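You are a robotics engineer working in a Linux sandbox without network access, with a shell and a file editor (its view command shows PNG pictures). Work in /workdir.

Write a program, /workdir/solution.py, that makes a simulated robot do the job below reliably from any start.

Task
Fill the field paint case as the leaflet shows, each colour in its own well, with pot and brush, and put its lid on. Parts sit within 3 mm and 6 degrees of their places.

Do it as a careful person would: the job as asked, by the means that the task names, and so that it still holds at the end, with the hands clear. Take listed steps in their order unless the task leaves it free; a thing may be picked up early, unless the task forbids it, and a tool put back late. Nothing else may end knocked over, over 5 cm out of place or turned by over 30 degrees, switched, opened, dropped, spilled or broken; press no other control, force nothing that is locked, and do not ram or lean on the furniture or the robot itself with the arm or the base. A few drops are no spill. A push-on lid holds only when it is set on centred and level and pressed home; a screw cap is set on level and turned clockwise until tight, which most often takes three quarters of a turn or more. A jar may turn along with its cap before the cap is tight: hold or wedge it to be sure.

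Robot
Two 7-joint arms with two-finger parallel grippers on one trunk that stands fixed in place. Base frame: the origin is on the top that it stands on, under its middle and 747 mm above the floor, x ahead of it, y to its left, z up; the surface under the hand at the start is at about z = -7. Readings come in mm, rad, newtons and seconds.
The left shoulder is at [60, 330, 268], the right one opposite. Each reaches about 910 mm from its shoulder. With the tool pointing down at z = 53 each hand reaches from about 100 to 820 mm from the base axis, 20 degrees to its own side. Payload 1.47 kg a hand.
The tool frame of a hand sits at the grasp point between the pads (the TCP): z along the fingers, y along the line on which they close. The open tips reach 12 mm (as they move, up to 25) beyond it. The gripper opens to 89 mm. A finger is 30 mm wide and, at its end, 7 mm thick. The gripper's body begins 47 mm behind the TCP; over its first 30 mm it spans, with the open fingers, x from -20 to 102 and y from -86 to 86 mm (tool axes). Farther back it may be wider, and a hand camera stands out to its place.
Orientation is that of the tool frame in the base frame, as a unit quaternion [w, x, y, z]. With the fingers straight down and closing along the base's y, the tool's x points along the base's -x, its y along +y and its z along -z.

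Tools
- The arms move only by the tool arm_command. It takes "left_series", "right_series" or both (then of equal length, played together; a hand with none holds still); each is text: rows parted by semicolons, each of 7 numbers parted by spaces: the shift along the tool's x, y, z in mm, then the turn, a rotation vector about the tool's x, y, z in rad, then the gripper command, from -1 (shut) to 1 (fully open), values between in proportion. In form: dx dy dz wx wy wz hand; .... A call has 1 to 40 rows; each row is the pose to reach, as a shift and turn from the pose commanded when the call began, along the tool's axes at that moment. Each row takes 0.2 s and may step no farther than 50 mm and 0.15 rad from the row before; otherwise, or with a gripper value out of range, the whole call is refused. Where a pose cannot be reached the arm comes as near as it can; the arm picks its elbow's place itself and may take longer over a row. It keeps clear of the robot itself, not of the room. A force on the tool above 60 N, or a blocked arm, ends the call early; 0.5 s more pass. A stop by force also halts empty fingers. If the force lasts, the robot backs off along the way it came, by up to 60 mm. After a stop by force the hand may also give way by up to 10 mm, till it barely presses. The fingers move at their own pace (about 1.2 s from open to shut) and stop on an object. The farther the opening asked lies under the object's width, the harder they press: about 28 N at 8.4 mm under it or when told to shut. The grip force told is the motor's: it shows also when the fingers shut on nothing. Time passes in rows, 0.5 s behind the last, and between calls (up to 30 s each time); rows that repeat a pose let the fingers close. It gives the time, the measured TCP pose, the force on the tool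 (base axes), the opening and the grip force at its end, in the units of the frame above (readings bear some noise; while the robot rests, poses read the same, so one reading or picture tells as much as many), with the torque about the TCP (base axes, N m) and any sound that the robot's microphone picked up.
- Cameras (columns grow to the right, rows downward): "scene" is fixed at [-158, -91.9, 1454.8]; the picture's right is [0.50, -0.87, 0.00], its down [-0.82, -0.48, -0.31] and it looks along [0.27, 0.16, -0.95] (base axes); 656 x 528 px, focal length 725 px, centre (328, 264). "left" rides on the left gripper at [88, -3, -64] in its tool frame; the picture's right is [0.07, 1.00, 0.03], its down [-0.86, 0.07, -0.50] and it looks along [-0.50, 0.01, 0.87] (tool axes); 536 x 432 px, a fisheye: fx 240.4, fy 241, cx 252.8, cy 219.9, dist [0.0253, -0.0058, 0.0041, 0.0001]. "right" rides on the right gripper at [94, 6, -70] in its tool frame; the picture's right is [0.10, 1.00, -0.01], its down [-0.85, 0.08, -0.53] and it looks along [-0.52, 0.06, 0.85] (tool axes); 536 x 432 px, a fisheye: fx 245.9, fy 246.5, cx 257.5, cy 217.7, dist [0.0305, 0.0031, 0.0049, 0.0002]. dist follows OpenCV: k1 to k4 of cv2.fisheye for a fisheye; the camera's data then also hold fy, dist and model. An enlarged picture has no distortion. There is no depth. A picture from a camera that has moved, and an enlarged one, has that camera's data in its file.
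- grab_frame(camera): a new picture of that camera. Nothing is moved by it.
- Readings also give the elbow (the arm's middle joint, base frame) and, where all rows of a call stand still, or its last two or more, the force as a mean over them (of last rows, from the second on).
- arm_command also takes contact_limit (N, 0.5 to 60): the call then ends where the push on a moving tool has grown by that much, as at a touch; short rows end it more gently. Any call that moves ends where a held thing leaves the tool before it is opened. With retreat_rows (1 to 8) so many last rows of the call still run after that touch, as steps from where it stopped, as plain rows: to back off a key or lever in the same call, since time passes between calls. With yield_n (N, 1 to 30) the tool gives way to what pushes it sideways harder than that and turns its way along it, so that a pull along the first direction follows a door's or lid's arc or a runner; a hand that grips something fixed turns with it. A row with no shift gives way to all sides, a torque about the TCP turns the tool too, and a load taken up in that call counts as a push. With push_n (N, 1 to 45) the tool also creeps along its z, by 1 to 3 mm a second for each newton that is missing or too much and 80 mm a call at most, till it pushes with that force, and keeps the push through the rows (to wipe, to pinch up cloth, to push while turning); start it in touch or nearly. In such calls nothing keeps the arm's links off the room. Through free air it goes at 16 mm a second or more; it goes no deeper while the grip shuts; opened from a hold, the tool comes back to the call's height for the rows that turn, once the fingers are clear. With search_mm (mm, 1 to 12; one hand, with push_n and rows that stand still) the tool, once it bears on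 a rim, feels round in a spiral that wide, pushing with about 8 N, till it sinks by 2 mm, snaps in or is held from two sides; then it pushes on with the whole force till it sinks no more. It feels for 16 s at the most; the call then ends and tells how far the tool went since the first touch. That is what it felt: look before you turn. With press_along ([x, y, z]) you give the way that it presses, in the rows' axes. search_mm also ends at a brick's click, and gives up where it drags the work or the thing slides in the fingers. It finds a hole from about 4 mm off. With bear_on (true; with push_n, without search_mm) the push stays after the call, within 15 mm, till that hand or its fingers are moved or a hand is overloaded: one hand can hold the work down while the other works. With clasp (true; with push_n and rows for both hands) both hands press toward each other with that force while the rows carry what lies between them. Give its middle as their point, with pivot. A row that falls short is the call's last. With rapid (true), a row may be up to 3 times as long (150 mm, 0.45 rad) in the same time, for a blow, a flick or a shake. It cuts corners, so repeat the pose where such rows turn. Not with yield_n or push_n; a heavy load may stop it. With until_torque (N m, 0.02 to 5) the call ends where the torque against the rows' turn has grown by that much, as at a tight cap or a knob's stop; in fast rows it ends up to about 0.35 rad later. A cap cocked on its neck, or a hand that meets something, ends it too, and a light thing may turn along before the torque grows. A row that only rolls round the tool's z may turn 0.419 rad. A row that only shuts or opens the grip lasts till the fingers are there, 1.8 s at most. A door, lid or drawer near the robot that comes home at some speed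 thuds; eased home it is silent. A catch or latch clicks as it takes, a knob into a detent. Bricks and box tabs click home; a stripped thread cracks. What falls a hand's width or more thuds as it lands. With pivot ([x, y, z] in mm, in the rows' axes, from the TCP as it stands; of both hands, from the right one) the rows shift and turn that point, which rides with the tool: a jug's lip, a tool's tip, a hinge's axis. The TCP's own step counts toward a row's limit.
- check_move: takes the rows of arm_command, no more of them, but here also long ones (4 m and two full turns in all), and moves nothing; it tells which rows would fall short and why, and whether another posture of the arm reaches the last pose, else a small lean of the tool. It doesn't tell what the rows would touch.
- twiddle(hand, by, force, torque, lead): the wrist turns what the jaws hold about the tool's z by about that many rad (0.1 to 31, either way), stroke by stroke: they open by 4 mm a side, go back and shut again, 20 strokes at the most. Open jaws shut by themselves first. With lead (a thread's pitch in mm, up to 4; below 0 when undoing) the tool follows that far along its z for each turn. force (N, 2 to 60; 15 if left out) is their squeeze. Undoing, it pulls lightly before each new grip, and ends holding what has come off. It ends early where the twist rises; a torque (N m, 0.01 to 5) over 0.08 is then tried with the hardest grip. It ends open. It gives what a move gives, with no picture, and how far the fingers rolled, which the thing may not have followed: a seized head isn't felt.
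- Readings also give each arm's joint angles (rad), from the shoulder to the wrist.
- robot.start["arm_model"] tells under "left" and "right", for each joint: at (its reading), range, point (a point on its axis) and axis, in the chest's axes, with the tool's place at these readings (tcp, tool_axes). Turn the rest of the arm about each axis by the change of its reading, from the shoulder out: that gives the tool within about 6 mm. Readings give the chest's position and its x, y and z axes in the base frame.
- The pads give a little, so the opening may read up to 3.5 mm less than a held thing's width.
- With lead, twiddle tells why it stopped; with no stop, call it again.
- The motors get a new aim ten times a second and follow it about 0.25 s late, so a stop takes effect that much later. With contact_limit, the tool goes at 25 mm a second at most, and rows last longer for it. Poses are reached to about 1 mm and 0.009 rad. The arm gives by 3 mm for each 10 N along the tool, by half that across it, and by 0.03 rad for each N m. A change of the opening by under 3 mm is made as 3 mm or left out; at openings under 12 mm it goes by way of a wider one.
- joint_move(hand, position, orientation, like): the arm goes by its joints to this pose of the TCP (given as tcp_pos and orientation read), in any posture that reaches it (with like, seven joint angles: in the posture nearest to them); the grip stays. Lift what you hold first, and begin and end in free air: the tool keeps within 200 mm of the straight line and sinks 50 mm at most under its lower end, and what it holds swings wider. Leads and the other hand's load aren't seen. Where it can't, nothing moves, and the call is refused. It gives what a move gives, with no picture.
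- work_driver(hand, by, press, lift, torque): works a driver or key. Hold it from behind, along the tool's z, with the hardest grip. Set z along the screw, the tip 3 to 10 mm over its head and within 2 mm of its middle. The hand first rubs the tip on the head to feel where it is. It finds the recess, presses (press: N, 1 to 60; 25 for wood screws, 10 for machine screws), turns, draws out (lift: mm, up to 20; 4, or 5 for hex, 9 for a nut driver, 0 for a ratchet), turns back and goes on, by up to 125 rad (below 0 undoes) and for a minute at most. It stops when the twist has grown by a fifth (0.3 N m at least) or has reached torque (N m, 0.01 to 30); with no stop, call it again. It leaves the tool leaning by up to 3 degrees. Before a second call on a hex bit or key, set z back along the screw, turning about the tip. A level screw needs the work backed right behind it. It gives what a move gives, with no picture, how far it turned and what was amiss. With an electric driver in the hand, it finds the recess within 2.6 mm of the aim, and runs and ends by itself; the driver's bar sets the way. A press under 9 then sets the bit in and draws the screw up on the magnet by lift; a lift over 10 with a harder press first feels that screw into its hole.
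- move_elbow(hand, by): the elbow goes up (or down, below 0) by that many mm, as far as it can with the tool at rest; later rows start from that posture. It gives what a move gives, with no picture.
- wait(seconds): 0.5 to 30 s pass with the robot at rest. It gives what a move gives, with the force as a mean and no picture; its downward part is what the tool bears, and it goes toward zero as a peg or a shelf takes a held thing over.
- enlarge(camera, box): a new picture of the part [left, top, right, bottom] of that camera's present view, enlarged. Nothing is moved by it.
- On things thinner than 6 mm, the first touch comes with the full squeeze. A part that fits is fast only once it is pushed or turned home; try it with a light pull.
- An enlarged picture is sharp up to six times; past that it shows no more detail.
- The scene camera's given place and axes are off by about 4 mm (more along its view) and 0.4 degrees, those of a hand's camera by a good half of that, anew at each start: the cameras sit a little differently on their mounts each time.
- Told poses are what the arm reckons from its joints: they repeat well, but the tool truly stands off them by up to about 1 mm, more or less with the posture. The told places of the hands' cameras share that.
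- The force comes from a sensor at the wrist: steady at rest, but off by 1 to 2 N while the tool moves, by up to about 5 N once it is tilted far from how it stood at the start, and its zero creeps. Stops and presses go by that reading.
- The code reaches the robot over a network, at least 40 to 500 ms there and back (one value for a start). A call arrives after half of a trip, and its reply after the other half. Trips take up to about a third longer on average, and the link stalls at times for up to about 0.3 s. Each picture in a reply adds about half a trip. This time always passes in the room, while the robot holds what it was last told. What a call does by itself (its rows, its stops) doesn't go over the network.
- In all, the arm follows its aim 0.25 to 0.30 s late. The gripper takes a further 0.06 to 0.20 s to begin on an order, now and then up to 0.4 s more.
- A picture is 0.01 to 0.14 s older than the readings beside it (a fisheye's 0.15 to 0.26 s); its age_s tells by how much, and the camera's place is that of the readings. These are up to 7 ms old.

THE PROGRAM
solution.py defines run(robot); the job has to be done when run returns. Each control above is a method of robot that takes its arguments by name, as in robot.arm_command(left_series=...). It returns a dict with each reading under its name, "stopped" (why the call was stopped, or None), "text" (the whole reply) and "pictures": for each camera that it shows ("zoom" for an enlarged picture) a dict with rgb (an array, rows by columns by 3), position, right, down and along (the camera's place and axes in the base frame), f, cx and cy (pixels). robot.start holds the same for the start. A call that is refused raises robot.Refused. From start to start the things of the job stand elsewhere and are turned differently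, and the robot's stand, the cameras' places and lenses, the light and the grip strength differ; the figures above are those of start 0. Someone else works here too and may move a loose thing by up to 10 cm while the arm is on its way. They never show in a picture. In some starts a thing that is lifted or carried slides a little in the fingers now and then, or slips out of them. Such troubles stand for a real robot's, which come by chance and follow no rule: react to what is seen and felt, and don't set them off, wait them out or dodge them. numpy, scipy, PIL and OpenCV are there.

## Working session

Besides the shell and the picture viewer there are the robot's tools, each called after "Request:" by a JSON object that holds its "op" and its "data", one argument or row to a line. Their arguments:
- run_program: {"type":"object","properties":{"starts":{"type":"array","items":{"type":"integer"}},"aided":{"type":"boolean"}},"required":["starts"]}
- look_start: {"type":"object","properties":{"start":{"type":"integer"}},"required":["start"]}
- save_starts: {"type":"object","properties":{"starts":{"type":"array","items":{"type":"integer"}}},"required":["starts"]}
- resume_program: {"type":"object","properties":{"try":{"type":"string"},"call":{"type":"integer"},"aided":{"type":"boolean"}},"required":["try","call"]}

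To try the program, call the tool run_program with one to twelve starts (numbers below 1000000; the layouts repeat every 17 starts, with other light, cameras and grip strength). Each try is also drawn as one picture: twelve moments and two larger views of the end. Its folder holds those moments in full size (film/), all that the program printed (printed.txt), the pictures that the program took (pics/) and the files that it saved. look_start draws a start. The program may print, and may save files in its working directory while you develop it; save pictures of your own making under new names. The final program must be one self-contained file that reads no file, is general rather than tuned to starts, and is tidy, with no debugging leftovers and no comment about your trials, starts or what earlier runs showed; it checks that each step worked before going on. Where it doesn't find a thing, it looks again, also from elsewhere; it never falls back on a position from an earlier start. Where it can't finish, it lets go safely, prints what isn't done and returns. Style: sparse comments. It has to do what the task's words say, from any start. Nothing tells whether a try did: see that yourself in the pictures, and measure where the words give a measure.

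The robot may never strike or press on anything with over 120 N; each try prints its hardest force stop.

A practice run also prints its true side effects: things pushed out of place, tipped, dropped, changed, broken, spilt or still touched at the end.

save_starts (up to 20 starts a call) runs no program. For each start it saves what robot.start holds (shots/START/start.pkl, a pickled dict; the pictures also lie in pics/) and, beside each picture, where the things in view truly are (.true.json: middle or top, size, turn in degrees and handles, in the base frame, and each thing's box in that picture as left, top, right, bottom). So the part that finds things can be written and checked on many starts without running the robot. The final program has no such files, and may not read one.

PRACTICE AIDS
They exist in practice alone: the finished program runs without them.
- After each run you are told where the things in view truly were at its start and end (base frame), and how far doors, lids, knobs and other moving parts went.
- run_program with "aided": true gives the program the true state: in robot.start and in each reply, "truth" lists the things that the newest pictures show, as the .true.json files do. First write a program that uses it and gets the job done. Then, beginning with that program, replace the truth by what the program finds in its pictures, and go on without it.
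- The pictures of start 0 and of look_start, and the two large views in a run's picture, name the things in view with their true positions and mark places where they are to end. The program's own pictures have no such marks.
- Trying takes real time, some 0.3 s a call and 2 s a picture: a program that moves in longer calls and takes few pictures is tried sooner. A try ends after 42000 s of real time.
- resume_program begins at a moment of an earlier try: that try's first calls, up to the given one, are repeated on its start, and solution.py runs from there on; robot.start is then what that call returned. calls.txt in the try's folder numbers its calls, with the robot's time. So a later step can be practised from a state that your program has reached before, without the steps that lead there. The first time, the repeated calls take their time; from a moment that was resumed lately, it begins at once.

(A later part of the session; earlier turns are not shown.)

```bash
cd /workdir && cat src/d_shapes.py src/e_find.py
```

```text
# ---------------------------------------------------------------- the shapes

# Case frame: origin on the white insert, x toward the pot's well, y toward the first row.
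CASE_OUTER, CASE_INNER = (246.0, 155.2), (236.8, 146.0)
CASE_TOP, CASE_FOOT, WELL_DEPTH = 17.6, 8.7, 3.4
WELL_SIZE = (21.05, 32.2)
WELLS = [(-97.58 + 26.52 * k, y) for y in (40.81, -9.28) for k in range(6)]
SLOT, SLOT_SIZE = (-31.56, -50.0), (125.2, 11.66)
POT_WELL = (84.24, 15.25)
BOARD_SIZE, BOARD_THICK = (757.0, 312.5), 10.5
# Pans, pot and brush have their origin in the middle; the brush's x runs to its tip.
PAN_SIZE, CAKE_SIZE = (20.8, 32.05, 11.85), (18.75, 29.95)
BAND_LOW, BAND_HIGH, PAN_RIM = -1.45, 4.0, 5.2
POT_RADIUS, POT_BORE, POT_HEIGHT = 18.9, 16.0, 20.0
BRUSH_SIZE, HANDLE_RADIUS, FERRULE = (124.2, 11.3, 11.3), 5.25, 21.2
# Lid frame: origin on top of the frame, under the knob.
LID_THICK, LID_FOOT = 4.3, 10.0
WINDOW_SIZE, WINDOW_X = (92.95, 127.15), 62.48
KNOB_SIZE = (15.1, 41.35, 19.0)
# The leaflet's picture from above: its scale, and the sheet about its middle.
PLAN_SCALE, SHEET_BOX = 0.44, ([-360, -70, -150], [90, 270, 6])


def case_outline(scale, filled=()):
    """Filled holds the seats (their places) whose edges are covered."""
    outline = Outline("blue", scale)
    holes = {well: rectangle(WELL_SIZE, well, 4) for well in WELLS}
    holes[SLOT], holes[POT_WELL] = rectangle(SLOT_SIZE, SLOT, 4), circle(POT_RADIUS, POT_WELL)
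    for place, ring in holes.items():
        if all(norm(seat - place) > 5 for seat in filled):
            outline.wall(ring, -1, -1, -WELL_DEPTH, 0)
    for point, out in rectangle(CASE_INNER, step=7, trim=12):
        outline.level_edge(point, out, CASE_TOP, out, (out, -0.25))
        outline.level_edge(point, out, 0, out, (-out, 0.55))
    for point, out in rectangle(CASE_OUTER, step=5, trim=5):
        outline.level_edge(point, out, CASE_TOP, -out, (-out, 0))
        outline.level_edge(point, out, 1 - CASE_FOOT, -out, (out, 0))
    return outline


def lid_outline(scale):
    outline = Outline("blue", scale)
    outline.wall(rectangle(CASE_OUTER, step=5, trim=5), 1, -1, -LID_THICK, 0)
    for side in (-1, 1):
        outline.wall(rectangle(WINDOW_SIZE, (side * WINDOW_X, 0), 5, 3), -1, 1, -0.5, 0)
    return outline


def board_outline(scale):
    outline = Outline("warm", scale, 3.0)
    for point, out in rectangle(BOARD_SIZE, step=8, trim=5):
        outline.level_edge(point, out, 0, out)
    return outline


def pan_outline(scale):
    outline = Outline("white", scale, 4.0)
    half = np.array(PAN_SIZE) / 2
    bottom = 0.3 - half[2]
    for point, out in rectangle(CAKE_SIZE, step=2):
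        outline.level_edge(point, out, PAN_RIM, out, (Z, 0.2), (out, -0.3))
        outline.level_edge(point, out, PAN_RIM + 0.35, out, (Z + 0.75 * out, 0), (-out, 0.3))
    for point, out in rectangle(PAN_SIZE[:2], step=2):
        outline.level_edge(point - 0.05 * out, out, PAN_RIM, -out, (Z + 0.75 * out, 0), (-out, 0))
        outline.level_edge(point, out, PAN_RIM, -Z, (-Z, 0), (out, 0.4))
        outline.level_edge(point + 0.2 * out, out, BAND_HIGH, Z - out, (Z, 0.5), (out, 0))
        outline.level_edge(point + 0.2 * out, out, BAND_HIGH, Z, (-Z, -0.5), (out, 0.4))
        outline.level_edge(point + 0.2 * out, out, BAND_LOW, -Z, (out, 0.3))
        outline.level_edge(point, out, bottom, Z, (Z, 0), (out, 0.6))
        outline.level_edge(point, out, bottom, -out, (-Z, 0.2), (-out, 0))
    for out, side in itertools.product((X, Y, -X, -Y), (-1, 1)):
        end = side * np.cross(Z, out)
        for z in np.linspace(bottom + 0.8, BAND_LOW - 0.8, 3):
            outline.add((out + end) * half + z * Z, Z, -end, (out, 0.6), (-end, 0))
    return outline


def pot_outline(scale):
    outline = Outline("bright", scale, 2.5, signed=False)
    for radius in (POT_RADIUS, POT_BORE):
        for point, out in circle(radius, count=72):
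            outline.level_edge(point, out, POT_HEIGHT / 2 - 0.7, out)
    return outline


def brush_outline(scale):
    """The red handle: its silhouette, its end and its border with the ferrule."""
    outline = Outline("red", scale, 6.0)
    end, radius = BRUSH_SIZE[0] / 2, HANDLE_RADIUS
    for angle in range(0, 360, 10):
        out = about(X, angle) @ Z
        for x in np.arange(8 - end, FERRULE - 2, 1.5):
            outline.add(x * X + radius * out, X, -out, (out, -0.087), (-out, -0.087))
        outline.add(FERRULE * X + radius * out, np.cross(X, out), -X, (out, 0.55))
        outline.add(-end * X + 0.62 * radius * out, np.cross(X, out), X, (out, 0.55), (X, 0))
        outline.add(-end * X + 0.62 * radius * out, np.cross(X, out), X, (-out, 0.55), (-X, 0))
    return outline


# ---------------------------------------------------------------- finding things

def directions(vectors, signed):
    """Where the sign of an edge is open, the angles are doubled."""
    x, y = vectors[..., 0], vectors[..., 1]
    return vectors if signed else np.stack([x * x - y * y, 2 * x * y], -1)


def plan_slopes(views, outline, z, low, high, cell):
    """Directions of the feature's slopes on a map of the level z, from all these views."""
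    xs, ys = np.meshgrid(np.arange(low[0], high[0], cell), np.arange(low[1], high[1], cell))
    places = np.dstack([xs, ys, np.full_like(xs, z)])
    total, count = np.zeros((*xs.shape, 2), np.float32), np.zeros(xs.shape, np.float32)
    for view in views:
        pixels = view.project(places)
        shown = cv2.erode(view.shows(pixels).astype(np.uint8), np.ones((5, 5)))
        if not shown.any():
            continue
        blur = 0.6 * cell * np.median(view.density(places[shown > 0]))
        level = sample(cv2.GaussianBlur(getattr(view, outline.feature), (0, 0), blur), pixels)
        slopes = np.dstack([cv2.Sobel(level, -1, 1, 0), cv2.Sobel(level, -1, 0, 1)]) / 4
        slopes /= np.hypot(norm(slopes), outline.contrast)[..., None]
        total += directions(slopes, outline.signed) * shown[..., None]
        count += shown
    return total / np.maximum(count, 1)[..., None]


def likely_places(views, outline, z, low, high, cell, yaws, count=4):
    """Level poses within these bounds at which the outline agrees best with the pictures."""
    points, _, rise = outline.visible(1e4 * Z)
    half = int(norm(points[:, :2]).max() / cell) + 2
    slopes = plan_slopes(views, outline, z + np.median(points[:, 2]),
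                         np.subtract(low[:2], half * cell), np.add(high[:2], (half + 1) * cell), cell)
    best, best_yaw = -np.inf, 0.0
    for yaw in yaws:
        R = about(Z, yaw)
        at = np.round(points @ R.T / cell).astype(int) + half
        stamp = np.zeros((2 * half + 1, 2 * half + 1, 2), np.float32)
        np.add.at(stamp, (at[:, 1], at[:, 0]), directions((rise @ R.T)[:, :2], outline.signed))
        score = cv2.matchTemplate(slopes, stamp, cv2.TM_CCORR)
        best, best_yaw = np.maximum(best, score), np.where(score > best, yaw, best_yaw)
    for _ in range(count):
        row, column = np.unravel_index(best.argmax(), best.shape)
        yield Pose([low[0] + column * cell, low[1] + row * cell, z], about(Z, best_yaw[row, column]))
        cv2.circle(best, (int(column), int(row)), int(14 / cell), -1e6, -1)


def best_of(fits):
    return max(fits, key=lambda fit: fit[1], default=(None, 0.0))


def four_corners(contour):
    hull = cv2.convexHull(contour).astype(np.float32)
    if len(hull) < 4:
        return None
    quad = cv2.approxPolyN(hull, 4).reshape(-1, 2)
    return quad if cv2.contourArea(contour) > 0.72 * cv2.contourArea(quad) else None


def even_patches(view, z):
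    """Corners of the evenly coloured patches that could be a face of a pan."""
    density = view.density(view.on_level(np.array(view.hidden.shape[::-1]) / 2, z))
    blur = max(0.3, 0.25 * density)
    tone = np.log(cv2.GaussianBlur(view.rgb, (0, 0), blur) + 50)
    slope = np.hypot(cv2.Sobel(tone, -1, 1, 0), cv2.Sobel(tone, -1, 0, 1)).max(2) * np.hypot(1, blur) / 8
    for limit in (0.045, 0.02):
        count, labels, boxes, middles = cv2.connectedComponentsWithStats(np.uint8(slope < limit), connectivity=4)
        areas = boxes[:, 4] / view.density(view.on_level(middles, z)) ** 2
        for label in np.flatnonzero((areas > 25) & (areas < 1200) & (np.arange(count) > 0)):
            patch = cv2.dilate(np.uint8(labels == label), np.ones((3, 3)), iterations=int(1.5 + blur))
            quad = four_corners(cv2.findContours(patch, cv2.RETR_EXTERNAL, cv2.CHAIN_APPROX_SIMPLE)[0][0])
            if quad is not None and view.shows(quad).all():
                yield quad


def pan_guesses(view, quad, z, scale):
    """Poses of a pan that would show such a patch at about this height."""
    flat = view.on_level(quad, z)
    sides = sorted([flat[1] - flat[0] + flat[2] - flat[3], flat[2] - flat[1] + flat[3] - flat[0]], key=norm)
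    short, long = norm(np.array(sides)) / 2 / scale
    if not 13 < long < 48:
        return
    half = np.array(PAN_SIZE) * scale / 2
    face = Pose(flat.mean(0), about(Z, bearing(sides[1]) - 90))
    if 14 < short < 24 and 25 < long < 36:
        yield face + -half[2] * Z
        yield face @ Pose(-half[2] * Z, about(Y, 180))
    if short < 9:
        lying = Pose(-half[0] * Z, about(Y, 90)) if long > 25 else Pose(-half[1] * Z, about(Y, 90) @ about(Z, 90))
        for spin in (0, 180):
            yield face.spun(spin) @ lying @ Pose(-(BAND_LOW + BAND_HIGH) / 2 * Z)
    if 6 < short < 34:
        cake = np.array([[1, 1, 0], [1, -1, 0], [-1, -1, 0], [-1, 1, 0]]) * [*CAKE_SIZE, 0] * scale / 2
        clockwise = quad if cv2.contourArea(quad, True) > 0 else quad[::-1]
        for first in (0, 1):
            image = (np.roll(clockwise, first, 0) - view.centre) / view.f
            for spin in cv2.solvePnPGeneric(cake, image, np.eye(3), None, flags=cv2.SOLVEPNP_IPPE)[1]:
                guess = Pose(face.p, view.camera.R @ turn(spin))
                misfit = norm(view.project(guess(cake)) - np.roll(clockwise, first, 0)).max()
                if misfit < 3 * view.density(face.p):
                    yield guess.backed(PAN_RIM * scale)


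def pan_colour(view, pose, scale):
    """The paint's colour as a share of the pan's own white, or None where too little shows."""
    look = unit(pose.inv(view.camera.p))
    if look[2] > 0.45:
        paint = grid(np.linspace(-7, 7, 5), np.linspace(-12, 12, 7), [PAN_RIM + 0.5])
        rim = rectangle(np.add(CAKE_SIZE, 1.15), step=2)
        white = [point + PAN_RIM * Z for point, out in rim if out @ look > -0.45]
    else:
        side = [point for point, out in rectangle(PAN_SIZE[:2], step=2, trim=3) if out @ look > 0.3]
        paint, white = [p + 1.3 * Z for p in side], [p - 3.2 * Z for p in side]
    if not len(white):
        return None
    paint, white = (view.colours(pose(np.multiply(points, scale))) for points in (paint, white))
    if min(len(paint), len(white)) < 5:
        return None
    return np.median(paint, 0) / np.maximum(np.median(white, 0), 1)


def colour_gaps(first, second):
    """Squared differences between two lists of colours; hue counts for more than lightness."""
    def spread(colours):
        colours = np.array(colours)
        mean = colours.mean(1, keepdims=True)
        return np.c_[(colours - mean) / (mean + 0.35), 1.3 * mean]
    return ((spread(first)[:, None] - spread(second)) ** 2).sum(2)


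def read_plan(view):
    """The leaflet's picture from above: the wells' colours, the brush's way round and the picture's pose."""
    frame = np.uint8(view.blue > 0.16 * view.rgb[..., 2] + np.median(view.blue[view.white > np.median(view.white)]) / 4)
    outer = np.float32([[-1, 1], [1, 1], [1, -1], [-1, -1]] * np.array(CASE_OUTER) / 2)
    found = []
    for contour in cv2.findContours(cv2.morphologyEx(frame, cv2.MORPH_CLOSE, np.ones((3, 3))),
                                    cv2.RETR_LIST, cv2.CHAIN_APPROX_SIMPLE)[0]:
        quad = four_corners(contour) if cv2.contourArea(contour) > 6000 else None
        if quad is None or not view.shows(quad).all():
            continue
        for first in range(4):
            image = np.roll(quad if cv2.contourArea(quad, True) > 0 else quad[::-1], first, 0)
            mapping = cv2.getPerspectiveTransform(outer, image)

            def printed(xs, ys):
                places = grid(xs, ys).reshape(len(xs), len(ys), 2)
                return sample(view.rgb, cv2.perspectiveTransform(places, mapping))

            def tint(xs, ys):
                return printed(xs, ys) / np.maximum(printed(xs, [-36, -34, -32]).mean(1, keepdims=True), 1)

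            columns = [np.array([c for c in x + np.linspace(-6, 6, 9) if abs(c) > 10]) for x, _ in WELLS]
            swatches = [tint(xs, y + np.linspace(-11, 11, 9)) for xs, (_, y) in zip(columns, WELLS)]
            colours = [np.median(swatch, (0, 1)) for swatch in swatches]
            unevenness = np.mean([swatch.std(1).mean() for swatch in swatches])
            distinct = (colour_gaps(colours, colours) + np.eye(12)).min() > 0.01
            if distinct and unevenness < 0.03:
                ends = [tint(SLOT[0] + side * np.linspace(30, 52, 6), [SLOT[1]]).mean((0, 1)) for side in (-1, 1)]
                tip_to_pot = ends[0][0] / ends[0][1] > ends[1][0] / ends[1][1]
                _, spin, shift = cv2.solvePnP(np.c_[outer, np.zeros(4)] * PLAN_SCALE, (image - view.centre) / view.f,
                                              np.eye(3), None, flags=cv2.SOLVEPNP_IPPE)
                found.append(((colours, tip_to_pot, view.camera @ Pose(shift.ravel(), turn(spin))),
                              cv2.contourArea(quad)))
    return best_of(found)[0]


def calibrate(views, poses, mount, fitted_scale, scale):
    """The camera's true mount, the case's pose and (if not given) its scale, from several views of it."""
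    outline, first = case_outline(fitted_scale), poses[0]
    matches = [outline.match(view, pose, 1.0)[:3] for view, pose in zip(views, poses)]

    def unpack(v):
        case = Pose(first.p + v[6:9], about(Z, first.yaw + v[9]))
        return mount @ Pose(v[:3], turn(v[3:6] / 100)), case, scale or 1 + v[10] / 100

    def misses(v):
        new_mount, case, size = unpack(v)
        rows = [((view.project(case(size / fitted_scale * points), view.tool @ new_mount) - pixels) * normals).sum(1)
                / view.density(first.p) for view, (points, pixels, normals) in zip(views, matches)]
        return np.concatenate(rows + [0.4 * v[:3], 2 * v[3:6], 0.01 * v[6:]])

    result = least_squares(misses, np.zeros(11), loss="soft_l1", f_scale=0.2)
    return *unpack(result.x), np.percentile(abs(result.fun), 88)
```

```bash
cd /workdir && cat src/f_parts.py src/g_room.py
```

```text
# ---------------------------------------------------------------- the parts

Sighting = namedtuple("Sighting", "pose quality view colour")
Grip = namedtuple("Grip", "cost tool width arm spread", defaults=(None, 0.0))
NEARBY = (30, 30, 8, 30, 30, 40)


class Part:
    """A loose thing with its seat in the case's frame."""

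    twins = [np.eye(3), about(Z, 180)]
    foot = 4.65
    pitches = range(-30, 61, 10)
    inset, engaged, rise, depth = 1.6, 2.0, 2.6, WELL_DEPTH
    likely, sure, margin = 0.38, 0.5, 12.0
    cell, finest, yaws = 1.0, 0.4, [0]
    push, vantage, looks = 6.0, (0, 0, -35), 1

    def __init__(self, name, scale, outline, boxes, place):
        self.name, self.scale, self.outline = name, scale, outline
        self.boxes = np.array(boxes, float) * scale
        self.low, self.high = self.boxes[:, 0].min(0), self.boxes[:, 1].max(0)
        self.seat = Pose(np.multiply(place, scale))
        self.pose, self.lost, self.seated = None, True, False
        self.thickness = min(self.high - self.low)
        self.failed_grips = []

    def surroundings(self, pose):
        return pose(corners(self.low - [self.margin, self.margin, 0], self.high + [self.margin, self.margin, 0]))

    def guesses(self, view, middle, radius):
        """Poses worth a fit, for a part that stands at the height of middle."""
        return likely_places([view], self.outline, middle[2] - self.low[2], middle - radius, middle + radius,
                             self.cell, self.yaws, 3)

    def fit(self, view, guess, give=NEARBY):
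        finest = max(self.finest, 1.1 / view.density(guess.p))
        reaches = [reach for reach in (3 * self.cell, 1.5 * self.cell, 0.7) if reach > finest] + [finest]
        return Sighting(*self.outline.fit([view], guess, reaches, give), view, None)

    def fit_held(self, view, guess, pads):
        seen = self.fit(view, guess)
        if seen.quality > 0.55:
            return seen
        slips = [pads @ Pose([x, 0, z], about(Y, pitch)) @ pads.inv for x, z, pitch in grid((-5, 0, 5), (0, 4), (-15, 0, 15))]
        return best_of(self.fit(view, slip @ guess) for slip in slips)

    def squared(self, seen):
        """The sighting with the part lying flat on a face, if the picture allows that as well."""
        pose = seen.pose
        upward = max([*pose.R.T, *-pose.R.T], key=lambda axis: axis[2])
        R = turn(unit(np.cross(upward, Z)) * np.arccos(min(upward[2], 1.0)))
        top = pose.p + upward * (abs(upward @ pose.R) @ self.high)
        flat = self.fit(seen.view, Pose(top + R @ (pose.p - top), R @ pose.R), LEVEL)
        return flat if flat.quality > seen.quality - 0.04 else seen

    def crossed(self, sightings):
        return sightings[0]

    def like(self, pose, other):
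        """The same placement, turned as nearly like the other as the part's symmetry allows."""
        return min((pose @ Pose(R=twin) for twin in self.twins), key=lambda twin: twin.apart(other)[1])

    def near_seat(self, case, mm, degrees):
        return self.like(self.pose, case @ self.seat).near(case @ self.seat, mm, degrees)

    def sits(self, case):
        return self.near_seat(case, 2.3, 4.0)

    def grips(self, pose, square):
        """Ways to take the part as it lies. Square ones leave its foot free for the seat."""
        options = grid((0, 7, -7), (0, 2, -2, 5, -5), (0, 1, 2, 3)) if square else grid(self.pitches, range(-12, 13, 4), (0, 2.5))
        for cost, handle, half in self.handles(square):
            half = np.multiply(half, self.scale)
            face = grid(np.linspace(-0.9, 0.9, 7), [0], np.linspace(-0.95, 0.95, 20)) * half
            tips = grid((-15, 15), (-half[1] - 9, half[1] + 9), [0])
            up = Z if square else (pose @ handle).R[2]
            for pitch, shift, back in options:
                pads = Pose(R=FINGERS_DOWN @ about(Y, pitch)) @ Pose(shift * X)
                lean = 180 - (pose @ handle @ pads).tilt
                if lean > 62:
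                    continue
                room = (pads(tips) @ up).min() + abs(up) @ half - (self.foot if square else 2.5)
                pads = pads.backed(back - min(room / -(pads.R[:, 2] @ up), 6.0))
                local = pads.inv(face)
                share = np.mean((abs(local[:, 0]) < 14) & (local[:, 2] < 0))
                if share >= (0.25 if square else 0.18):
                    effort = cost + 30 * max(0.0, 0.6 - share) + 0.2 * abs(shift) + back + lean / 8 + square * abs(pitch)
                    yield Grip(effort, handle @ pads.backed(tip_reach(2 * half[1])), 2 * half[1])

    def corner(self, sides):
        return np.r_[sides * self.high[:2], self.low[2]]

    def way_in(self, sides):
        """Poses in the seat's frame: one corner dips in and finds the walls, then the rest follows."""
        corner, (length, width, _) = self.corner(sides), self.high - self.low
        tilt = self.rise * np.array([-sides[1] / width, sides[0] / length, 0])
        low = self.depth - self.engaged
        for out, height, tilted in ((-self.inset, self.depth + 2.5, 1), (-self.inset, low, 1), (1.0, low, 1),
                                    (1.3, low, 0), (0, -0.5, 0)):
            R = turn(tilted * tilt)
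            yield Pose(corner + np.r_[out * sides, height] - R @ corner, R)


class Pan(Part):
    pitches = range(-170, 181, 10)

    def __init__(self, number, scale, colour):
        half = np.array(PAN_SIZE) / 2
        super().__init__(f"pan {number + 1}", scale, pan_outline(scale), [(-half, half)],
                         [*WELLS[number], half[2] - WELL_DEPTH])
        self.colour = colour

    def guesses(self, view, middle, radius):
        top = middle[2] + PAN_SIZE[2] * self.scale
        return [guess for quad in even_patches(view, top) for guess in pan_guesses(view, quad, top, self.scale)]

    def fit(self, view, guess, give=NEARBY):
        seen = super().fit(view, guess, give)
        return seen._replace(colour=pan_colour(view, seen.pose, self.scale))

    def handles(self, square):
        """Places for the pads: the cost, a frame whose y is the closing line, and half the size there."""
        width, length, height = np.array(PAN_SIZE) / 2
        for spin in (0, 180):
            yield 0, Pose().spun(spin), (width, length, height)
            yield 8, Pose().spun(spin + 90), (length, width, height)
            for side in () if square else (-1, 1):
                yield 25, Pose().spun(spin + side * bearing((length, width))), (4, np.hypot(width, length), height)


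class Pot(Part):
    twins = [about(Z, spin) for spin in range(0, 360, 30)]
    foot, likely = 6.5, 0.55

    def __init__(self, scale):
        super().__init__("pot", scale, pot_outline(scale), round_boxes(POT_RADIUS, -POT_HEIGHT / 2, POT_HEIGHT / 2),
                         [*POT_WELL, POT_HEIGHT / 2 - WELL_DEPTH])

    def like(self, pose, other):
        return pose.spun((pose.inv @ other).yaw)

    def corner(self, sides):
        return super().corner(unit(sides))

    def handles(self, square):
        for twin in self.twins:
            yield 0, Pose(R=twin), (8, POT_RADIUS, POT_HEIGHT / 2)


class Brush(Part):
    twins = [about(X, roll) for roll in (0, 8, -8, 14, -14)]
    foot, pitches = 1.4, (0, 15, -15, 30)
    cell, finest, yaws = 2.0, 2.2, range(0, 180, 6)
    push, looks = 0.0, 3

    def __init__(self, scale, tip_to_pot):
        half = np.array(BRUSH_SIZE) / 2
        super().__init__("brush", scale, brush_outline(scale), [(-half, half)], [*SLOT, half[2] - WELL_DEPTH])
        self.seat = self.seat.spun(0 if tip_to_pot else 180)

    def likeness(self, view, pose):
        """How well the colours along the axis agree: a red handle, gold before it and no red behind it."""
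        xs = np.arange(-BRUSH_SIZE[0] / 2 - 11, FERRULE + 16, 2.0)
        pixels = view.project(pose(grid(xs, (-3, 0, 3), [0]) * self.scale)).reshape(-1, 3, 2)
        _, green, blue = sample(view.rgb, pixels).mean(1).T
        red = sample(view.red, pixels).max(1) > 35
        agrees = np.where(xs > FERRULE, ~red & (green > 1.35 * blue), red == (xs > -BRUSH_SIZE[0] / 2))
        return np.where(view.shows(pixels[:, 1]), agrees, 0.6).mean()

    def fit(self, view, guess, give=NEARBY):
        """One picture tells neither the height nor the tilt of so thin a thing."""
        pose = super().fit(view, guess, RESTING).pose
        slid = [pose @ Pose(x * X, about(Z, spin)) for x in sorted(range(-60, 61, 4), key=abs) for spin in (0, 180)]
        seen = super().fit(view, max(slid, key=lambda pose: self.likeness(view, pose)), RESTING)
        return seen._replace(quality=seen.quality * min(1.0, self.likeness(view, seen.pose) / 0.8) ** 3)

    def fit_held(self, view, guess, pads):
        """The jaws keep the brush straight, but it may slide along itself."""
        slid = [Part.fit(self, view, guess @ Pose(x * X), SLIDING) for x in (0, 8, -8, 16, -16)]
        return max(slid, key=lambda seen: seen.quality - 0.002 * norm(seen.pose.p - guess.p))

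    def squared(self, seen):
        return seen

    def crossed(self, sightings):
        """One sighting out of several from different sides, which fix height and tilt."""
        best = max(sightings, key=lambda seen: seen.quality)
        rays = [unit(seen.pose.p - seen.view.camera.p) for seen in sightings]
        if np.ptp([bearing((ray @ best.pose.R)[:0:-1] * -1) for ray in rays]) < 15:
            return best
        across = [1.01 * np.eye(3) - np.outer(ray, ray) for ray in rays]
        middle = np.linalg.solve(sum(across), sum(weight @ seen.pose.p for weight, seen in zip(across, sightings)))
        pose, quality = self.outline.fit([seen.view for seen in sightings], Pose(middle, best.pose.R), (8, 4, self.finest))
        note("crossed", len(sightings), pose.p, quality, rel(best.pose, self.like(pose, best.pose)), [round(bearing((ray @ best.pose.R)[:0:-1] * -1)) for ray in rays])
        return best._replace(pose=pose, quality=quality) if quality > self.sure else best

    def like(self, pose, other):
        _, y, z = pose.R.T @ other.R[:, 2]
        return pose @ Pose(R=turn(np.arctan2(-y, z) * X))

    def handles(self, square):
        for x, spin in itertools.product(range(-44, 13, 6), (0, 180)):
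            yield abs(x + 8) / 3, Pose(x * self.scale * X).spun(spin), (12, BRUSH_SIZE[1] / 2, BRUSH_SIZE[2] / 2)

    def way_in(self, sides):
        return [Pose([0.4, 0, 6]), Pose([0.4, 0, -0.7])]


class Lid(Part):
    foot, pitches = 4.0, (0, 15, -15, 30)
    inset, engaged, rise, depth = 2.0, 3.0, 4.5, LID_FOOT - LID_THICK
    cell, yaws = 2.5, range(0, 180, 4)
    push, vantage = 45.0, (-40, 0, -60)

    def __init__(self, scale):
        (x, y), (window_x, window_y) = np.array(CASE_OUTER) / 2, np.array(WINDOW_SIZE) / 2
        knob = np.array(KNOB_SIZE) / 2
        bars = [(-x, -y, x, -window_y), (-x, window_y, x, y), (-x, -y, -WINDOW_X - window_x, y),
                (WINDOW_X + window_x, -y, x, y), (window_x - WINDOW_X, -y, WINDOW_X - window_x, y)]
        boxes = [([*bar[:2], -LID_FOOT], [*bar[2:], 0]) for bar in bars] + [(knob * [-1, -1, 0], knob * [1, 1, 2])]
        super().__init__("lid", scale, lid_outline(scale), boxes, [0, 0, CASE_TOP + LID_THICK])
        self.thickness = KNOB_SIZE[0] * scale

    def sits(self, case):
        """The lid hides the case, but only lies this low with its foot inside the walls."""
        seat, rim = case @ self.seat, corners(self.low, self.high)
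        offsets = self.like(self.pose, seat)(rim) - seat(rim)
        return norm(offsets).max() < 8 and abs(offsets[:, 2]).max() < 2.5

    def handles(self, square):
        width, length, height = np.array(KNOB_SIZE) / 2
        for spin in (0, 180):
            yield 0, Pose(height * self.scale * Z).spun(spin + 90), (length, width, height)
            yield 25, Pose(height * self.scale * Z).spun(spin), (width, length, height)


# ---------------------------------------------------------------- the room and the ways through it

MAST_BOXES = round_boxes(52, -20, 115) + [([-300, -45, 0], [10, 45, 600])]
BASE_BOXES = round_boxes(42, -20, 330)
BASE_BERTH = round_boxes(62, -20, 170) + round_boxes(78, 170, 330)
SHOULDER_BOXES = round_boxes(96, -100, 100)
SIDE_REACH, TALLEST_PART, PILE_HEIGHT = 730.0, 30.0, 90.0
HOVER, SWING_SAG = 35.0, 50.0


class Room:
    """What stands about, as far as it has been seen."""

    def __init__(self, arms):
        self.arms, self.scale = arms, 1.0
        self.case = self.board = self.leaflet = None
        self.parts, self.clutter = [], []
        self.case_in_doubt = True
        self.board_top = self.table_top = 0.0

    def on_board(self, points, margin=0.0):
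        return (abs(self.board.inv(points)[..., :2]) < np.multiply(BOARD_SIZE, self.scale) / 2 - margin).all(-1)

    def in_case(self, points):
        return (abs(self.case.inv(points)[..., :2]) < np.multiply(CASE_INNER, self.scale) / 2).all(-1)

    def floor(self, points, margin=0.0):
        outside = np.where(self.on_board(points, margin), self.board_top, self.table_top)
        return np.where(self.in_case(points), self.case.p[2], outside)

    def settled(self, part, seen):
        """The seen pose, rid of such an error in distance as a picture leaves."""
        pose, ray = seen.pose, seen.pose.p - seen.view.camera.p
        points = pose(grid(*np.linspace(part.low, part.high, 9).T))
        gap, doubt = (points[:, 2] - self.floor(points, 4.0)).min(), (norm(ray) - 170) / 25
        return pose + -gap * ray / ray[2] if -max(doubt, 0.0) < gap < max(doubt, 2.5) else pose

    def tall_things(self, base=BASE_BERTH):
        things = [blocks(MAST_BOXES)] + [blocks(base, Pose(arm.shoulder * [1, 1, 0])) for arm in self.arms]
        return things + ([blocks([SHEET_BOX], self.leaflet)] if self.leaflet else [])

    @property
    def carrier(self):
        return next((arm for arm in self.arms if arm.part), None)

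    def other(self, arm):
        return self.arms[arm is self.arms[0]]

    def keep_out(self, arm, headroom=0.0):
        """What a travelling hand stays out of: all that could lie on the table, seen or not."""
        top = self.board_top + TALLEST_PART + headroom
        things = self.tall_things() + [blocks([([-2e3, -2e3, -99], [2e3, 2e3, top])]),
                                       blocks(SHOULDER_BOXES, Pose(self.other(arm).shoulder))]
        if self.board:
            side = BOARD_SIZE[0] * self.scale / 2 + 50
            things.append(blocks([([side, -900, 0], [2e3, 900, PILE_HEIGHT]),
                                  ([-2e3, -900, 0], [-side, 900, PILE_HEIGHT])], self.board.at_height(self.table_top)))
        return np.concatenate(things + self.part_blocks())

    def place(self, part):
        return self.case @ part.seat if part.seated else part.pose

    def part_blocks(self, without=None):
        left_out = [without] + [arm.part for arm in self.arms]
        return [blocks(part.boxes, self.place(part)) for part in self.parts if not part.lost and part not in left_out]

    def case_walls(self):
        (x, y), (inner_x, inner_y) = np.array(CASE_OUTER) / 2, np.array(CASE_INNER) / 2
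        walls = [(-x, -y, x, -inner_y), (-x, inner_y, x, y), (-x, -y, -inner_x, y), (inner_x, -y, x, y)]
        return blocks(self.scale * np.array([([*w[:2], -CASE_FOOT], [*w[2:], CASE_TOP]) for w in walls]), self.case)

    def standing_things(self, without, base=BASE_BERTH):
        return np.concatenate(self.tall_things(base) + self.clutter + self.part_blocks(without) + [self.case_walls()])

    def obstacles(self, without, base=BASE_BOXES):
        floors = [blocks([([-2e3, -2e3, -99], [2e3, 2e3, self.table_top])])]
        for size, pose in ((BOARD_SIZE, self.board), (CASE_INNER, self.case)):
            x, y = np.multiply(size, self.scale) / 2
            floors.append(blocks([([-x, -y, -30], [x, y, 0])], pose))
        return np.concatenate(floors + [self.standing_things(without, base)])

    def sideways(self, points):
        return abs((self.case or Pose().spun(-90)).inv(points)[..., 0])

    def suits(self, arm, joints):
        """The arm stays over the work area, where there is no wall, and its wrist well above it."""
        pivots, now = arm.forward(joints)[1], arm.forward(arm.joints)[1]
        limit = max(SIDE_REACH if self.case else 0, self.sideways(arm.shoulder) + 45, self.sideways(now).max() + 5)
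        return self.sideways(pivots).max() < limit and joints[1] > min(-1.15, arm.joints[1] - 0.02) and pivots[5, 2] > 130

    def reaches(self, arm, *poses):
        return all(joints is not None and self.suits(arm, joints) for joints in map(arm.solve, poses))

    def route(self, arm, goal):
        """Stops (pose, joint angles) in free air, from above the hand to above the goal; or None."""
        keep_out = self.keep_out(arm, 0.0 if arm.part else SWING_SAG)

        def above(pose):
            inward = unit((arm.station(arm.front_heading(pose), 400, 0).p - pose.p) * [1, 1, 0])
            for rise, shift in sorted(grid(range(0, 200, 10), (0, 25, 50, 80)), key=sum):
                stop = pose + rise * Z + shift * inward
                if clearance(arm.body(stop), keep_out) >= 6 and (rise + shift == 0 or self.reaches(arm, stop)):
                    return stop
            return None

        def in_front(pose):
            R = about(Z, arm.sense * arm.front_heading(pose) - bearing(pose.p - arm.shoulder))
            return Pose(arm.shoulder - R @ arm.shoulder, R) @ pose

        def along(postures, step):
            for start, end in zip(postures, postures[1:]):
                count = int((abs(end - start) * [1, 1, 1, 0.7, 0.5, 0.5, 0.3]).max() / step) + 1
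                yield from ((arm.forward(joints)[0], joints) for joints in np.linspace(start, end, count + 1)[1:])

        first, last = above(arm.aim) or arm.aim.at_height(max(arm.aim.p[2], self.board_top + 130)), above(goal)
        if last is None or not self.reaches(arm, last, goal):
            return None
        start = arm.joints if first.near(arm.aim, 1, 1) or arm.solve(first) is None else arm.solve(first)
        least = min(3.0, clearance(arm.body(first), keep_out) - 1)
        detours = ([end + 50 * Z for end in (first, last)], [in_front(end) for end in (first, last)],
                   [arm.station(arm.front_heading(end), 400, 220) for end in (first, last)])
        longest = [detours[1][0], *detours[2], detours[1][1]]
        for between in [[]] + [some for both in detours for some in (both[1:], both[:1], both)] + [longest]:
            postures = [start] + [arm.solve(stop) for stop in (*between, last)]
            if all(joints is not None for joints in postures) and all(
                    self.suits(arm, joints) and clearance(arm.body(pose), keep_out) >= least
                    for pose, joints in along(postures, 0.05)):
                stops = list(along(postures, 0.1 if arm.part else 1.2))
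                return [(first, start), *stops[:-1], (last, postures[-1])]
        return None


def strain(arm, pose):
    """A cost for turning the wrist far from mid-range."""
    return (wrap(pose.yaw - arm.outward(pose.p)) / 55) ** 2


class Planner:
    """Chooses grips, and the poses in which held parts are let go."""

    def __init__(self, room):
        self.room = room

    def fits(self, obstacles, tool, grip, margin, least):
        fingers = np.array(finger_boxes(grip.width, grip.spread)) + margin * np.array([-X - Y, X + Y])
        return clearance(blocks([*fingers, *HAND_BOXES], tool), obstacles, 2.0) >= least

    def open_grips(self, part, pose, square):
        """The grips that a hand can take, cheapest first."""
        room, options = self.room, []
        obstacles = room.obstacles(part, BASE_BERTH if square else BASE_BOXES)
        for grip, arm in itertools.product(part.grips(pose, square), room.arms):
            tool = pose @ grip.tool
            outside = abs(room.board.inv(tool([110, 0, -70]))[0]) - BOARD_SIZE[0] * room.scale / 2
            failures = sum(arm is other and tool.near(failed, 12, 15) for other, failed in part.failed_grips)
            cost = strain(arm, tool) + max(0.0, outside - 50) / 10 + norm(tool.p - arm.shoulder) / 100 + 20 * failures
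            for spread, risk in ((8.0, 0), (5.0, 3), (3.0, 12)) if failures < 2 else ():
                options.append(grip._replace(cost=grip.cost + cost + risk, arm=arm, spread=spread))
        out_of_reach, given = Counter(), set()
        for grip in sorted(options, key=lambda grip: grip.cost):
            tool = pose @ grip.tool
            kind = grip.arm, tool.R.round(2).tobytes()
            if out_of_reach[kind] < 5 and (grip.arm, grip.tool) not in given \
                    and self.fits(obstacles, tool, grip, 0.7 * (grip.spread - 3), 0.8):
                given.add((grip.arm, grip.tool))
                if room.reaches(grip.arm, tool, tool.backed(HOVER)):
                    yield grip
                else:
                    out_of_reach[kind] += 1

    def seating(self, arm, part, held, width):
        """The cost of putting the part in when it is held so, and its pose in the case; or None."""
        room, options = self.room, []
        things = room.standing_things(part)
        hand = finger_boxes(width, 2.5) + HAND_BOXES
        for twin in part.twins:
            place = part.seat @ Pose(R=twin)
            tool = room.case @ place @ held.inv
            tips = tool(grid((-15, 15), (-width / 2 - 9, width / 2 + 9), [tip_reach(width)]))
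            short = room.case.p[2] + 0.7 - tips[:, 2].min()
            if short > (5.5 if isinstance(part, Brush) else 1.3):
                continue
            place, tool = place + max(short, 0) * Z, tool + max(short, 0) * Z
            spare = clearance(blocks(hand, tool), things, 3.0)
            if spare > -0.5 and room.reaches(arm, tool, tool + HOVER * Z):
                options.append((strain(arm, tool) + 2 * (3 - spare) + (180 - tool.tilt), place))
        return min(options, key=lambda option: option[0], default=None)

    def direct_grips(self, part, pose):
        """The grips with which the part can go straight to its seat, best first."""
        waiting = []
        for grip in self.open_grips(part, pose, True):
            while waiting and waiting[0].cost <= grip.cost:
                yield waiting.pop(0)
            seating = self.seating(grip.arm, part, part.like(grip.tool.inv, Pose(R=FINGERS_DOWN)), grip.width)
            if seating:
                waiting = sorted(waiting + [grip._replace(cost=grip.cost + seating[0])], key=lambda grip: grip.cost)
        yield from waiting

    def grips_for(self, part):
        yield from self.direct_grips(part, part.pose)
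        usable = {}
        for grip in self.open_grips(part, part.pose, False):
            kind = grip.arm, grip.tool.R.round(2).tobytes()
            if kind not in usable:
                usable[kind] = self.stopover(grip.arm, part, grip.tool.inv, grip.width)
            if usable[kind]:
                yield grip

    def free_spots(self, part):
        room = self.room
        radius = norm(part.high[:2])
        spots = room.board(grid(np.arange(-350, 351, 25), np.arange(-125, 126, 25), [0]))
        spots = spots[room.on_board(spots, min(radius + 15, 60))]
        things, taken = room.standing_things(part), []
        for spot in sorted(spots, key=lambda spot: norm(spot - part.pose.p)):
            if all(norm(spot - other) > 45 for other in taken) and \
                    clearance(blocks(round_boxes(max(radius, 45), 0, 40), Pose(spot)), things) > 0:
                taken.append(spot)
                yield spot

    def stopover(self, arm, part, held, width):
        """A tool pose that sets the part on the board, better placed for the next grip; or None."""
        def tilt(pitch):
            return Pose(R=FINGERS_DOWN @ about(Y, pitch) @ held.R).tilt

        pitch = min(range(-20, 51, 2), key=tilt)
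        upright = tilt(pitch) < 32
        if not upright:
            pitch = min(range(-20, 61, 2), key=lambda pitch: abs(tilt(pitch) - 90))
            if part.pose.tilt < 120 or abs(tilt(pitch) - 90) > 12:
                return None
        room, hand = self.room, finger_boxes(width, 6.0) + HAND_BOXES
        things = room.standing_things(part)
        second_best = []
        for spot, yaw in itertools.product(self.free_spots(part), (0, 45, -45, 90, -90, 135, -135)):
            lying = Pose(spot, about(Z, arm.outward(spot) + yaw) @ FINGERS_DOWN @ about(Y, pitch) @ held.R)
            lying += (spot[2] - lying(corners(part.low, part.high))[:, 2].min()) * Z
            tool = lying @ held.inv
            if norm((spot - arm.shoulder)[:2]) > 250 and clearance(blocks(hand, tool), things) > 6 \
                    and room.reaches(arm, tool, tool + 45 * Z, tool.backed(HOVER)):
                if not upright or any(self.direct_grips(part, lying.levelled().at_height(spot[2] - part.low[2]))):
                    return tool
                second_best.append(tool)
                if len(second_best) > 12:
                    break
        return second_best[-1] if second_best else None
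```

```bash
cd /workdir && cat src/h_scout.py
```

```text
# ---------------------------------------------------------------- moving about and looking

LOOKS = (350, (0, 45, -45, 90, -90, 135, -135)), (300, (70, -70, 115, -115, 20, -20))


class Scout:
    """Takes the hands about the room and keeps its picture up to date."""

    def __init__(self, room):
        self.room = room

    def park(self, arm):
        room = self.room
        outward = np.clip(560 - room.sideways(arm.shoulder), -20, 300) if room.case else 0
        if not arm.parked:
            goal = arm.station(-np.degrees(np.arcsin(outward / 330)), 330, 240)
            route = room.route(arm, goal)
            if route is None or not self.follow(arm, goal, route):
                raise Trouble(f"the {arm.name} arm cannot make room")
            arm.parked = True

    def follow(self, arm, goal, route):
        """A load goes low and by rows; an empty hand goes high and by the joints."""
        if arm.part:
            path = steps(arm.aim, [pose for pose, _ in route], mm=35)
            if not arm.can_follow(path + [goal]):
                return False
            arm.play(path)
        else:
            if not arm.aim.near(route[0][0], 1, 1):
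                arm.move(route[0][0])
            if not all(arm.swing(*stop) for stop in route[1:]):
                return False
        if not arm.aim.near(goal, 1, 1):
            if not arm.can_follow([goal]):
                return False
            arm.approach(goal)
        return True

    def travel(self, arm, goal):
        """Go there with the other arm out of the way; tells whether there was a way."""
        route = self.room.route(arm, goal)
        if route is None:
            return False
        self.park(self.room.other(arm))
        arm.parked = False
        return self.follow(arm, goal, route)

    def face(self, target, distance, yaws=LOOKS[0][1], pitches=(10, 0, 20, -10, 30, -20, -30), arms=None):
        """Bring a hand's camera before the target, by the earliest choices that work; gives that arm, or None."""
        arms = sorted(arms or self.room.arms, key=lambda arm: norm(arm.shoulder - target))
        ranks = itertools.product(range(len(arms)), range(len(yaws)), range(len(pitches)))
        for rank in sorted(ranks, key=lambda rank: np.dot(rank, (6, 0.5, 1))):
            arm, yaw, pitch = arms[rank[0]], yaws[rank[1]], pitches[rank[2]]
            if self.travel(arm, arm.viewpoint(target, distance, arm.outward(target) + yaw, pitch)):
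                arm.grip(arm.opening if arm.part else FULL_GAP)
                return arm
        return None

    def case_edges(self):
        room = self.room
        return case_outline(room.scale, [part.seat.p[:2] / room.scale for part in room.parts if part.seated])

    def fit_case(self, views, middle, radius, yaws, give):
        outline = self.case_edges()
        places = likely_places(views, outline, middle[2], middle - radius, middle + radius, 2.5, yaws)
        return best_of(outline.fit(views, place, (12, 6, 3, 1.5, 1), give) for place in places)

    def overviews(self):
        """Wide pictures: about the case's last place, then of the whole table."""
        room = self.room
        arms = [room.carrier] if room.carrier else room.arms
        near = (self.face(room.case.p, *look, arms=arms) for look in (LOOKS if room.case else ()))
        far = (self.travel(arm, arm.station(heading, 470, 340)) and arm for heading in (40, 0) for arm in arms)
        for arm in filter(None, itertools.chain(near, far)):
            yield [arm.picture((left, -1.1), (left + 1.45, 0.35)) for left in (-1.3, -0.15)]

    def find_case(self):
        room = self.room
        middle = np.array([350, 0, room.case.p[2] if room.case else BOARD_THICK + CASE_FOOT])
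        yaws = room.case.yaw + np.arange(-80, 81, 4) if room.case else range(0, 360, 4)
        for views in self.overviews():
            case, quality = self.fit_case(views, middle, np.array([280, 600, 0]), yaws, RESTING if room.board else LEVEL)
            note("find case", quality, case.p, case.yaw)
            if quality > 0.5:
                room.case, room.case_in_doubt = case, False
                return
        raise Trouble("the case is not to be seen")

    def case_view(self, arm, margin=10.0):
        x, y = np.multiply(CASE_OUTER, self.room.scale) / 2 + margin
        return arm.look(self.room.case(corners([-x, -y, 0], [x, y, CASE_TOP])))

    def calibrate(self, arm, scale=None):
        """Measure the camera's mount on the empty case, by sight and then by touch."""
        room, views, poses = self.room, [], []
        for distance, yaws, pitches in ((330, (0, -30, 30, -70), (0, 10, -10, 20, -20, 30)),
                                        (190, (-75, -50), (0, -15, 15, -30)), (190, (0, -20), (-28, -15, 35)),
                                        (150, (0, 20), (0, 8, -8, 16, -16)), (190, (75, 50), (0, -15, 15, -30))):
            if self.face(room.case.p, distance, yaws, pitches, [arm]):
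                view = self.case_view(arm)
                pose, quality = self.fit_case([view], room.case.p, 40, room.case.yaw + np.arange(-4, 5, 2), FREE)
                if quality > 0.6:
                    views.append(view)
                    poses.append(pose)
                    room.case = pose.levelled()
        if len(views) < 3:
            raise Trouble(f"the {arm.name} camera does not make out the case")
        *result, miss = calibrate(views, poses, arm.mount, room.scale, scale)
        note("calib", arm.name, len(views), miss, result[2] * 246)
        if miss > 1.5:
            raise Trouble(f"the {arm.name} camera's views of the case disagree")
        arm.mount, room.case, room.scale = result
        arm.mount += self.height_error(arm) * Z

    def height_error(self, arm):
        """By how much the camera sees the case too high, as the finger tips feel it."""
        room = self.room
        arm.grip(14)
        pokes = [room.case @ Pose([x, y, tip_reach(arm.gap)], about(Z, spin) @ FINGERS_DOWN)
                 for x, y in ((75, -35), (84, 52)) for spin in (0, 180)]
        for poke in sorted(pokes, key=lambda poke: round(strain(arm, poke) / 3)):
            if room.reaches(arm, poke) and self.travel(arm, poke + HOVER * Z):
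                poke = room.case.inv @ poke
                arm.pause()
                self.see_case(arm)
                poke = room.case @ poke
                arm.approach(poke + 8 * Z)
                touched = arm.move(poke + -5 * Z, mm=1.5, contact_limit=3)
                error = poke.p[2] - arm.pose.p[2]
                arm.move(poke + HOVER * Z)
                if touched:
                    note("touch", error)
                    room.case += -error * Z
                    return error
        return 0.0

    def see_case(self, arm):
        room, view = self.room, self.case_view(arm)
        for part in room.parts:
            if not part.lost and part is not arm.part:
                view.hide_boxes(part.boxes, room.place(part))
        guess = room.case
        for least in (0.6, 0.45):
            case, quality = self.case_edges().fit([view], guess, (4, 2, 1, 0.6), LEVEL)
            note("case", quality, rel(room.case, case))
            if quality > least and abs(case.p[2] - room.case.p[2]) < 4:
                room.case = case
                return
            guess = self.fit_case([view], room.case.p, 25, room.case.yaw + np.arange(-8, 9, 2), RESTING)[0]
        room.case_in_doubt = True
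        raise Trouble("the case is not where it was")

    def examine(self, arm, part, place, give=NEARBY):
        """The sightings of such a part in a close picture of that place, best first."""
        view = arm.look(part.surroundings(place))
        guesses = [place, *part.guesses(view, place.p + part.low[2] * Z, part.margin)]
        sightings = sorted((part.fit(view, guess, give) for guess in guesses), key=lambda seen: -seen.quality)
        note("exam", part.name, place.p, sightings[0].quality, sightings[0].pose.tilt, rel(place, sightings[0].pose))
        return [seen for seen in sightings if seen.quality > part.sure and not self.is_mirage(part, seen)]

    def is_mirage(self, part, seen):
        """Print on the leaflet and the pattern of the empty wells can look like parts."""
        room = self.room
        if not isinstance(part, Pan) or not room.in_case(seen.pose.p):
            return room.leaflet.inv(seen.pose.p)[2] < 0
        top = seen.pose(PAN_RIM * Z)
        ray = top - seen.view.camera.p
        spot = room.case.inv(top + ray * (room.case.p[2] - 1.5 - top[2]) / ray[2])
        lengthwise = abs(seen.pose.R[:, 1] @ room.case.R[:, 0]) < 0.12
        on_well = lengthwise and norm(np.multiply(WELLS, room.scale) - spot[:2]).min() < 3.5
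        return seen.quality < 0.62 and (on_well or seen.pose.tilt > 50)

    def scan(self, target, kinds, distance, yaws):
        """Look the table over around the target. Gives the picture, and what it shows that was not known."""
        arm = self.face(target, distance, yaws)
        if arm is None:
            return None, []
        view = arm.look(np.array([target + point for point, _ in circle(0.48 * distance)]))
        found = []
        for kind in kinds:
            known = [self.room.place(part).p for part in self.room.parts if type(part) is type(kind) and not part.lost]
            rough = [kind.fit(view, guess) for guess in kind.guesses(view, target, 0.5 * distance)]
            for seen in sorted(rough, key=lambda seen: -seen.quality):
                apart = [norm(view.project(place) - view.project(seen.pose.p)) / view.density(place) for place in known]
                if seen.quality > kind.likely and min(apart, default=99) > 8 and not self.is_mirage(kind, seen):
                    known.append(seen.pose.p)
                    close = [new for new in self.examine(arm, kind, seen.pose) if norm(new.pose.p - seen.pose.p) < 20]
                    found += [(kind, new) for new in close[:1]]
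        return view, found

    def table_places(self, second_look):
        columns, rows = ((-450, -225, 0, 225, 450), (-220, -10, 170)) if second_look else ((-340, -110, 120, 350), (-140, 105))
        places = [self.room.case([x, y, -CASE_FOOT]) for k, x in enumerate(columns) for y in rows[::(-1) ** k]]
        return [np.maximum(place, [100, -2e3, -2e3]) for place in places]

    def survey(self):
        """Find the board and every part; gives the sightings of the pans."""
        room, views, pans, others = self.room, [], [], {}
        pan, *singles = room.parts[len(WELLS) - 1:]
        for second_look in (False, True):
            for target in self.table_places(second_look):
                wanted = [part for part in singles if part not in others or others[part].quality < 0.7]
                if second_look and len(pans) >= len(WELLS) and len(others) == len(singles):
                    break
                view, found = self.scan(target, [pan] + wanted, *LOOKS[second_look])
                views += [view] if view else []
                for kind, seen in found:
                    if kind is not pan:
                        others[kind] = max(seen, others.get(kind, seen), key=lambda seen: seen.quality)
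                    elif not room.in_case(seen.pose.p):
                        same = [old for old in pans if norm((old.pose.p - seen.pose.p)[:2]) < 11]
                        pans = [old for old in pans if all(old is not twin for twin in same)]
                        pans.append(max(same + [seen], key=lambda seen: seen.quality))
        self.find_board(views)
        for part, seen in others.items():
            self.record(part, seen)
        self.find_clutter(views, [(pan, seen.pose) for seen in pans] + [(part, part.pose) for part in others])
        return pans

    def record(self, part, seen):
        seen = seen if self.room.in_case(seen.pose.p) else part.squared(seen)
        pose = part.like(seen.pose, (part.pose or seen.pose).levelled())
        part.pose, part.lost = self.room.settled(part, seen._replace(pose=pose)), False

    def find_board(self, views):
        room = self.room
        room.board_top = room.case.p[2] - CASE_FOOT * room.scale
        room.table_top = room.board_top - BOARD_THICK * room.scale
        outline = board_outline(room.scale)
        places = likely_places(views, outline, room.board_top, room.case.p - 120, room.case.p + 120, 4.0,
                               room.case.yaw + np.arange(-15, 16, 1.0))
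        room.board, quality = best_of(outline.fit(views, place, (10, 5, 2.5), RESTING) for place in places)
        note("board", quality, rel(room.case, room.board))
        if quality < 0.3:
            raise Trouble("the board under the case is not to be made out")

    def find_clutter(self, views, known):
        """Note the wooden bits on the board, such as the brush's rests, as obstacles."""
        room, cell, height = self.room, 2.0, 10.0
        xs, ys = (np.arange(12 - half, half - 12, cell) for half in np.multiply(BOARD_SIZE, room.scale) / 2)
        places = room.board(grid(xs, ys, [height - 2])).reshape(len(xs), len(ys), 3)
        votes = np.zeros(places.shape[:2])
        for view in views:
            view.hide(room.case(corners([-125, -80, -CASE_FOOT], [125, 80, CASE_TOP]) * room.scale))
            for part, pose in known:
                view.hide(pose(corners(part.low, part.high)), 1.0)
            pixels = view.project(places)
            shown, warmth = view.shows(pixels), sample(view.warm, pixels)
            if shown.any():
                votes += shown * np.sign(warmth - np.median(warmth[shown]) - 22)
        _, _, patches, _ = cv2.connectedComponentsWithStats(np.uint8(votes > 0))
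        for y, x, length, width, area in patches[1:]:
            if 3 <= area < 150:
                low = np.array([xs[x] - cell / 2, ys[y] - cell / 2, 0])
                room.clutter.append(blocks([(low, low + [width * cell, length * cell, height])], room.board))
        note("clutter", [c[0, :2, :2].ravel().round() for c in room.clutter])

    def read_leaflet(self):
        """Gives the wells' colours, and whether the brush's tip points to the pot."""
        room = self.room
        for x, distance in ((165, 260), (165, 340), (30, 320), (-110, 320), (300, 320), (-250, 320)):
            target = room.case([x, 265, 30])
            for arm in sorted(room.arms, key=lambda arm: norm(arm.shoulder - target)):
                yaw = wrap(room.case.yaw + 90 - arm.outward(target))
                if self.face(target, distance, yaw + np.array([0, 25, -25, 50, -50]), (-24, -14, -4), [arm]):
                    plan = read_plan(arm.picture((-0.5, -0.6), (0.5, 0.3)))
                    if plan:
                        colours, tip_to_pot, room.leaflet = plan
                        note("leaflet", tip_to_pot, rel(room.case, room.leaflet))
                        return colours, tip_to_pot
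        raise Trouble("the leaflet's picture from above is not to be seen")
```

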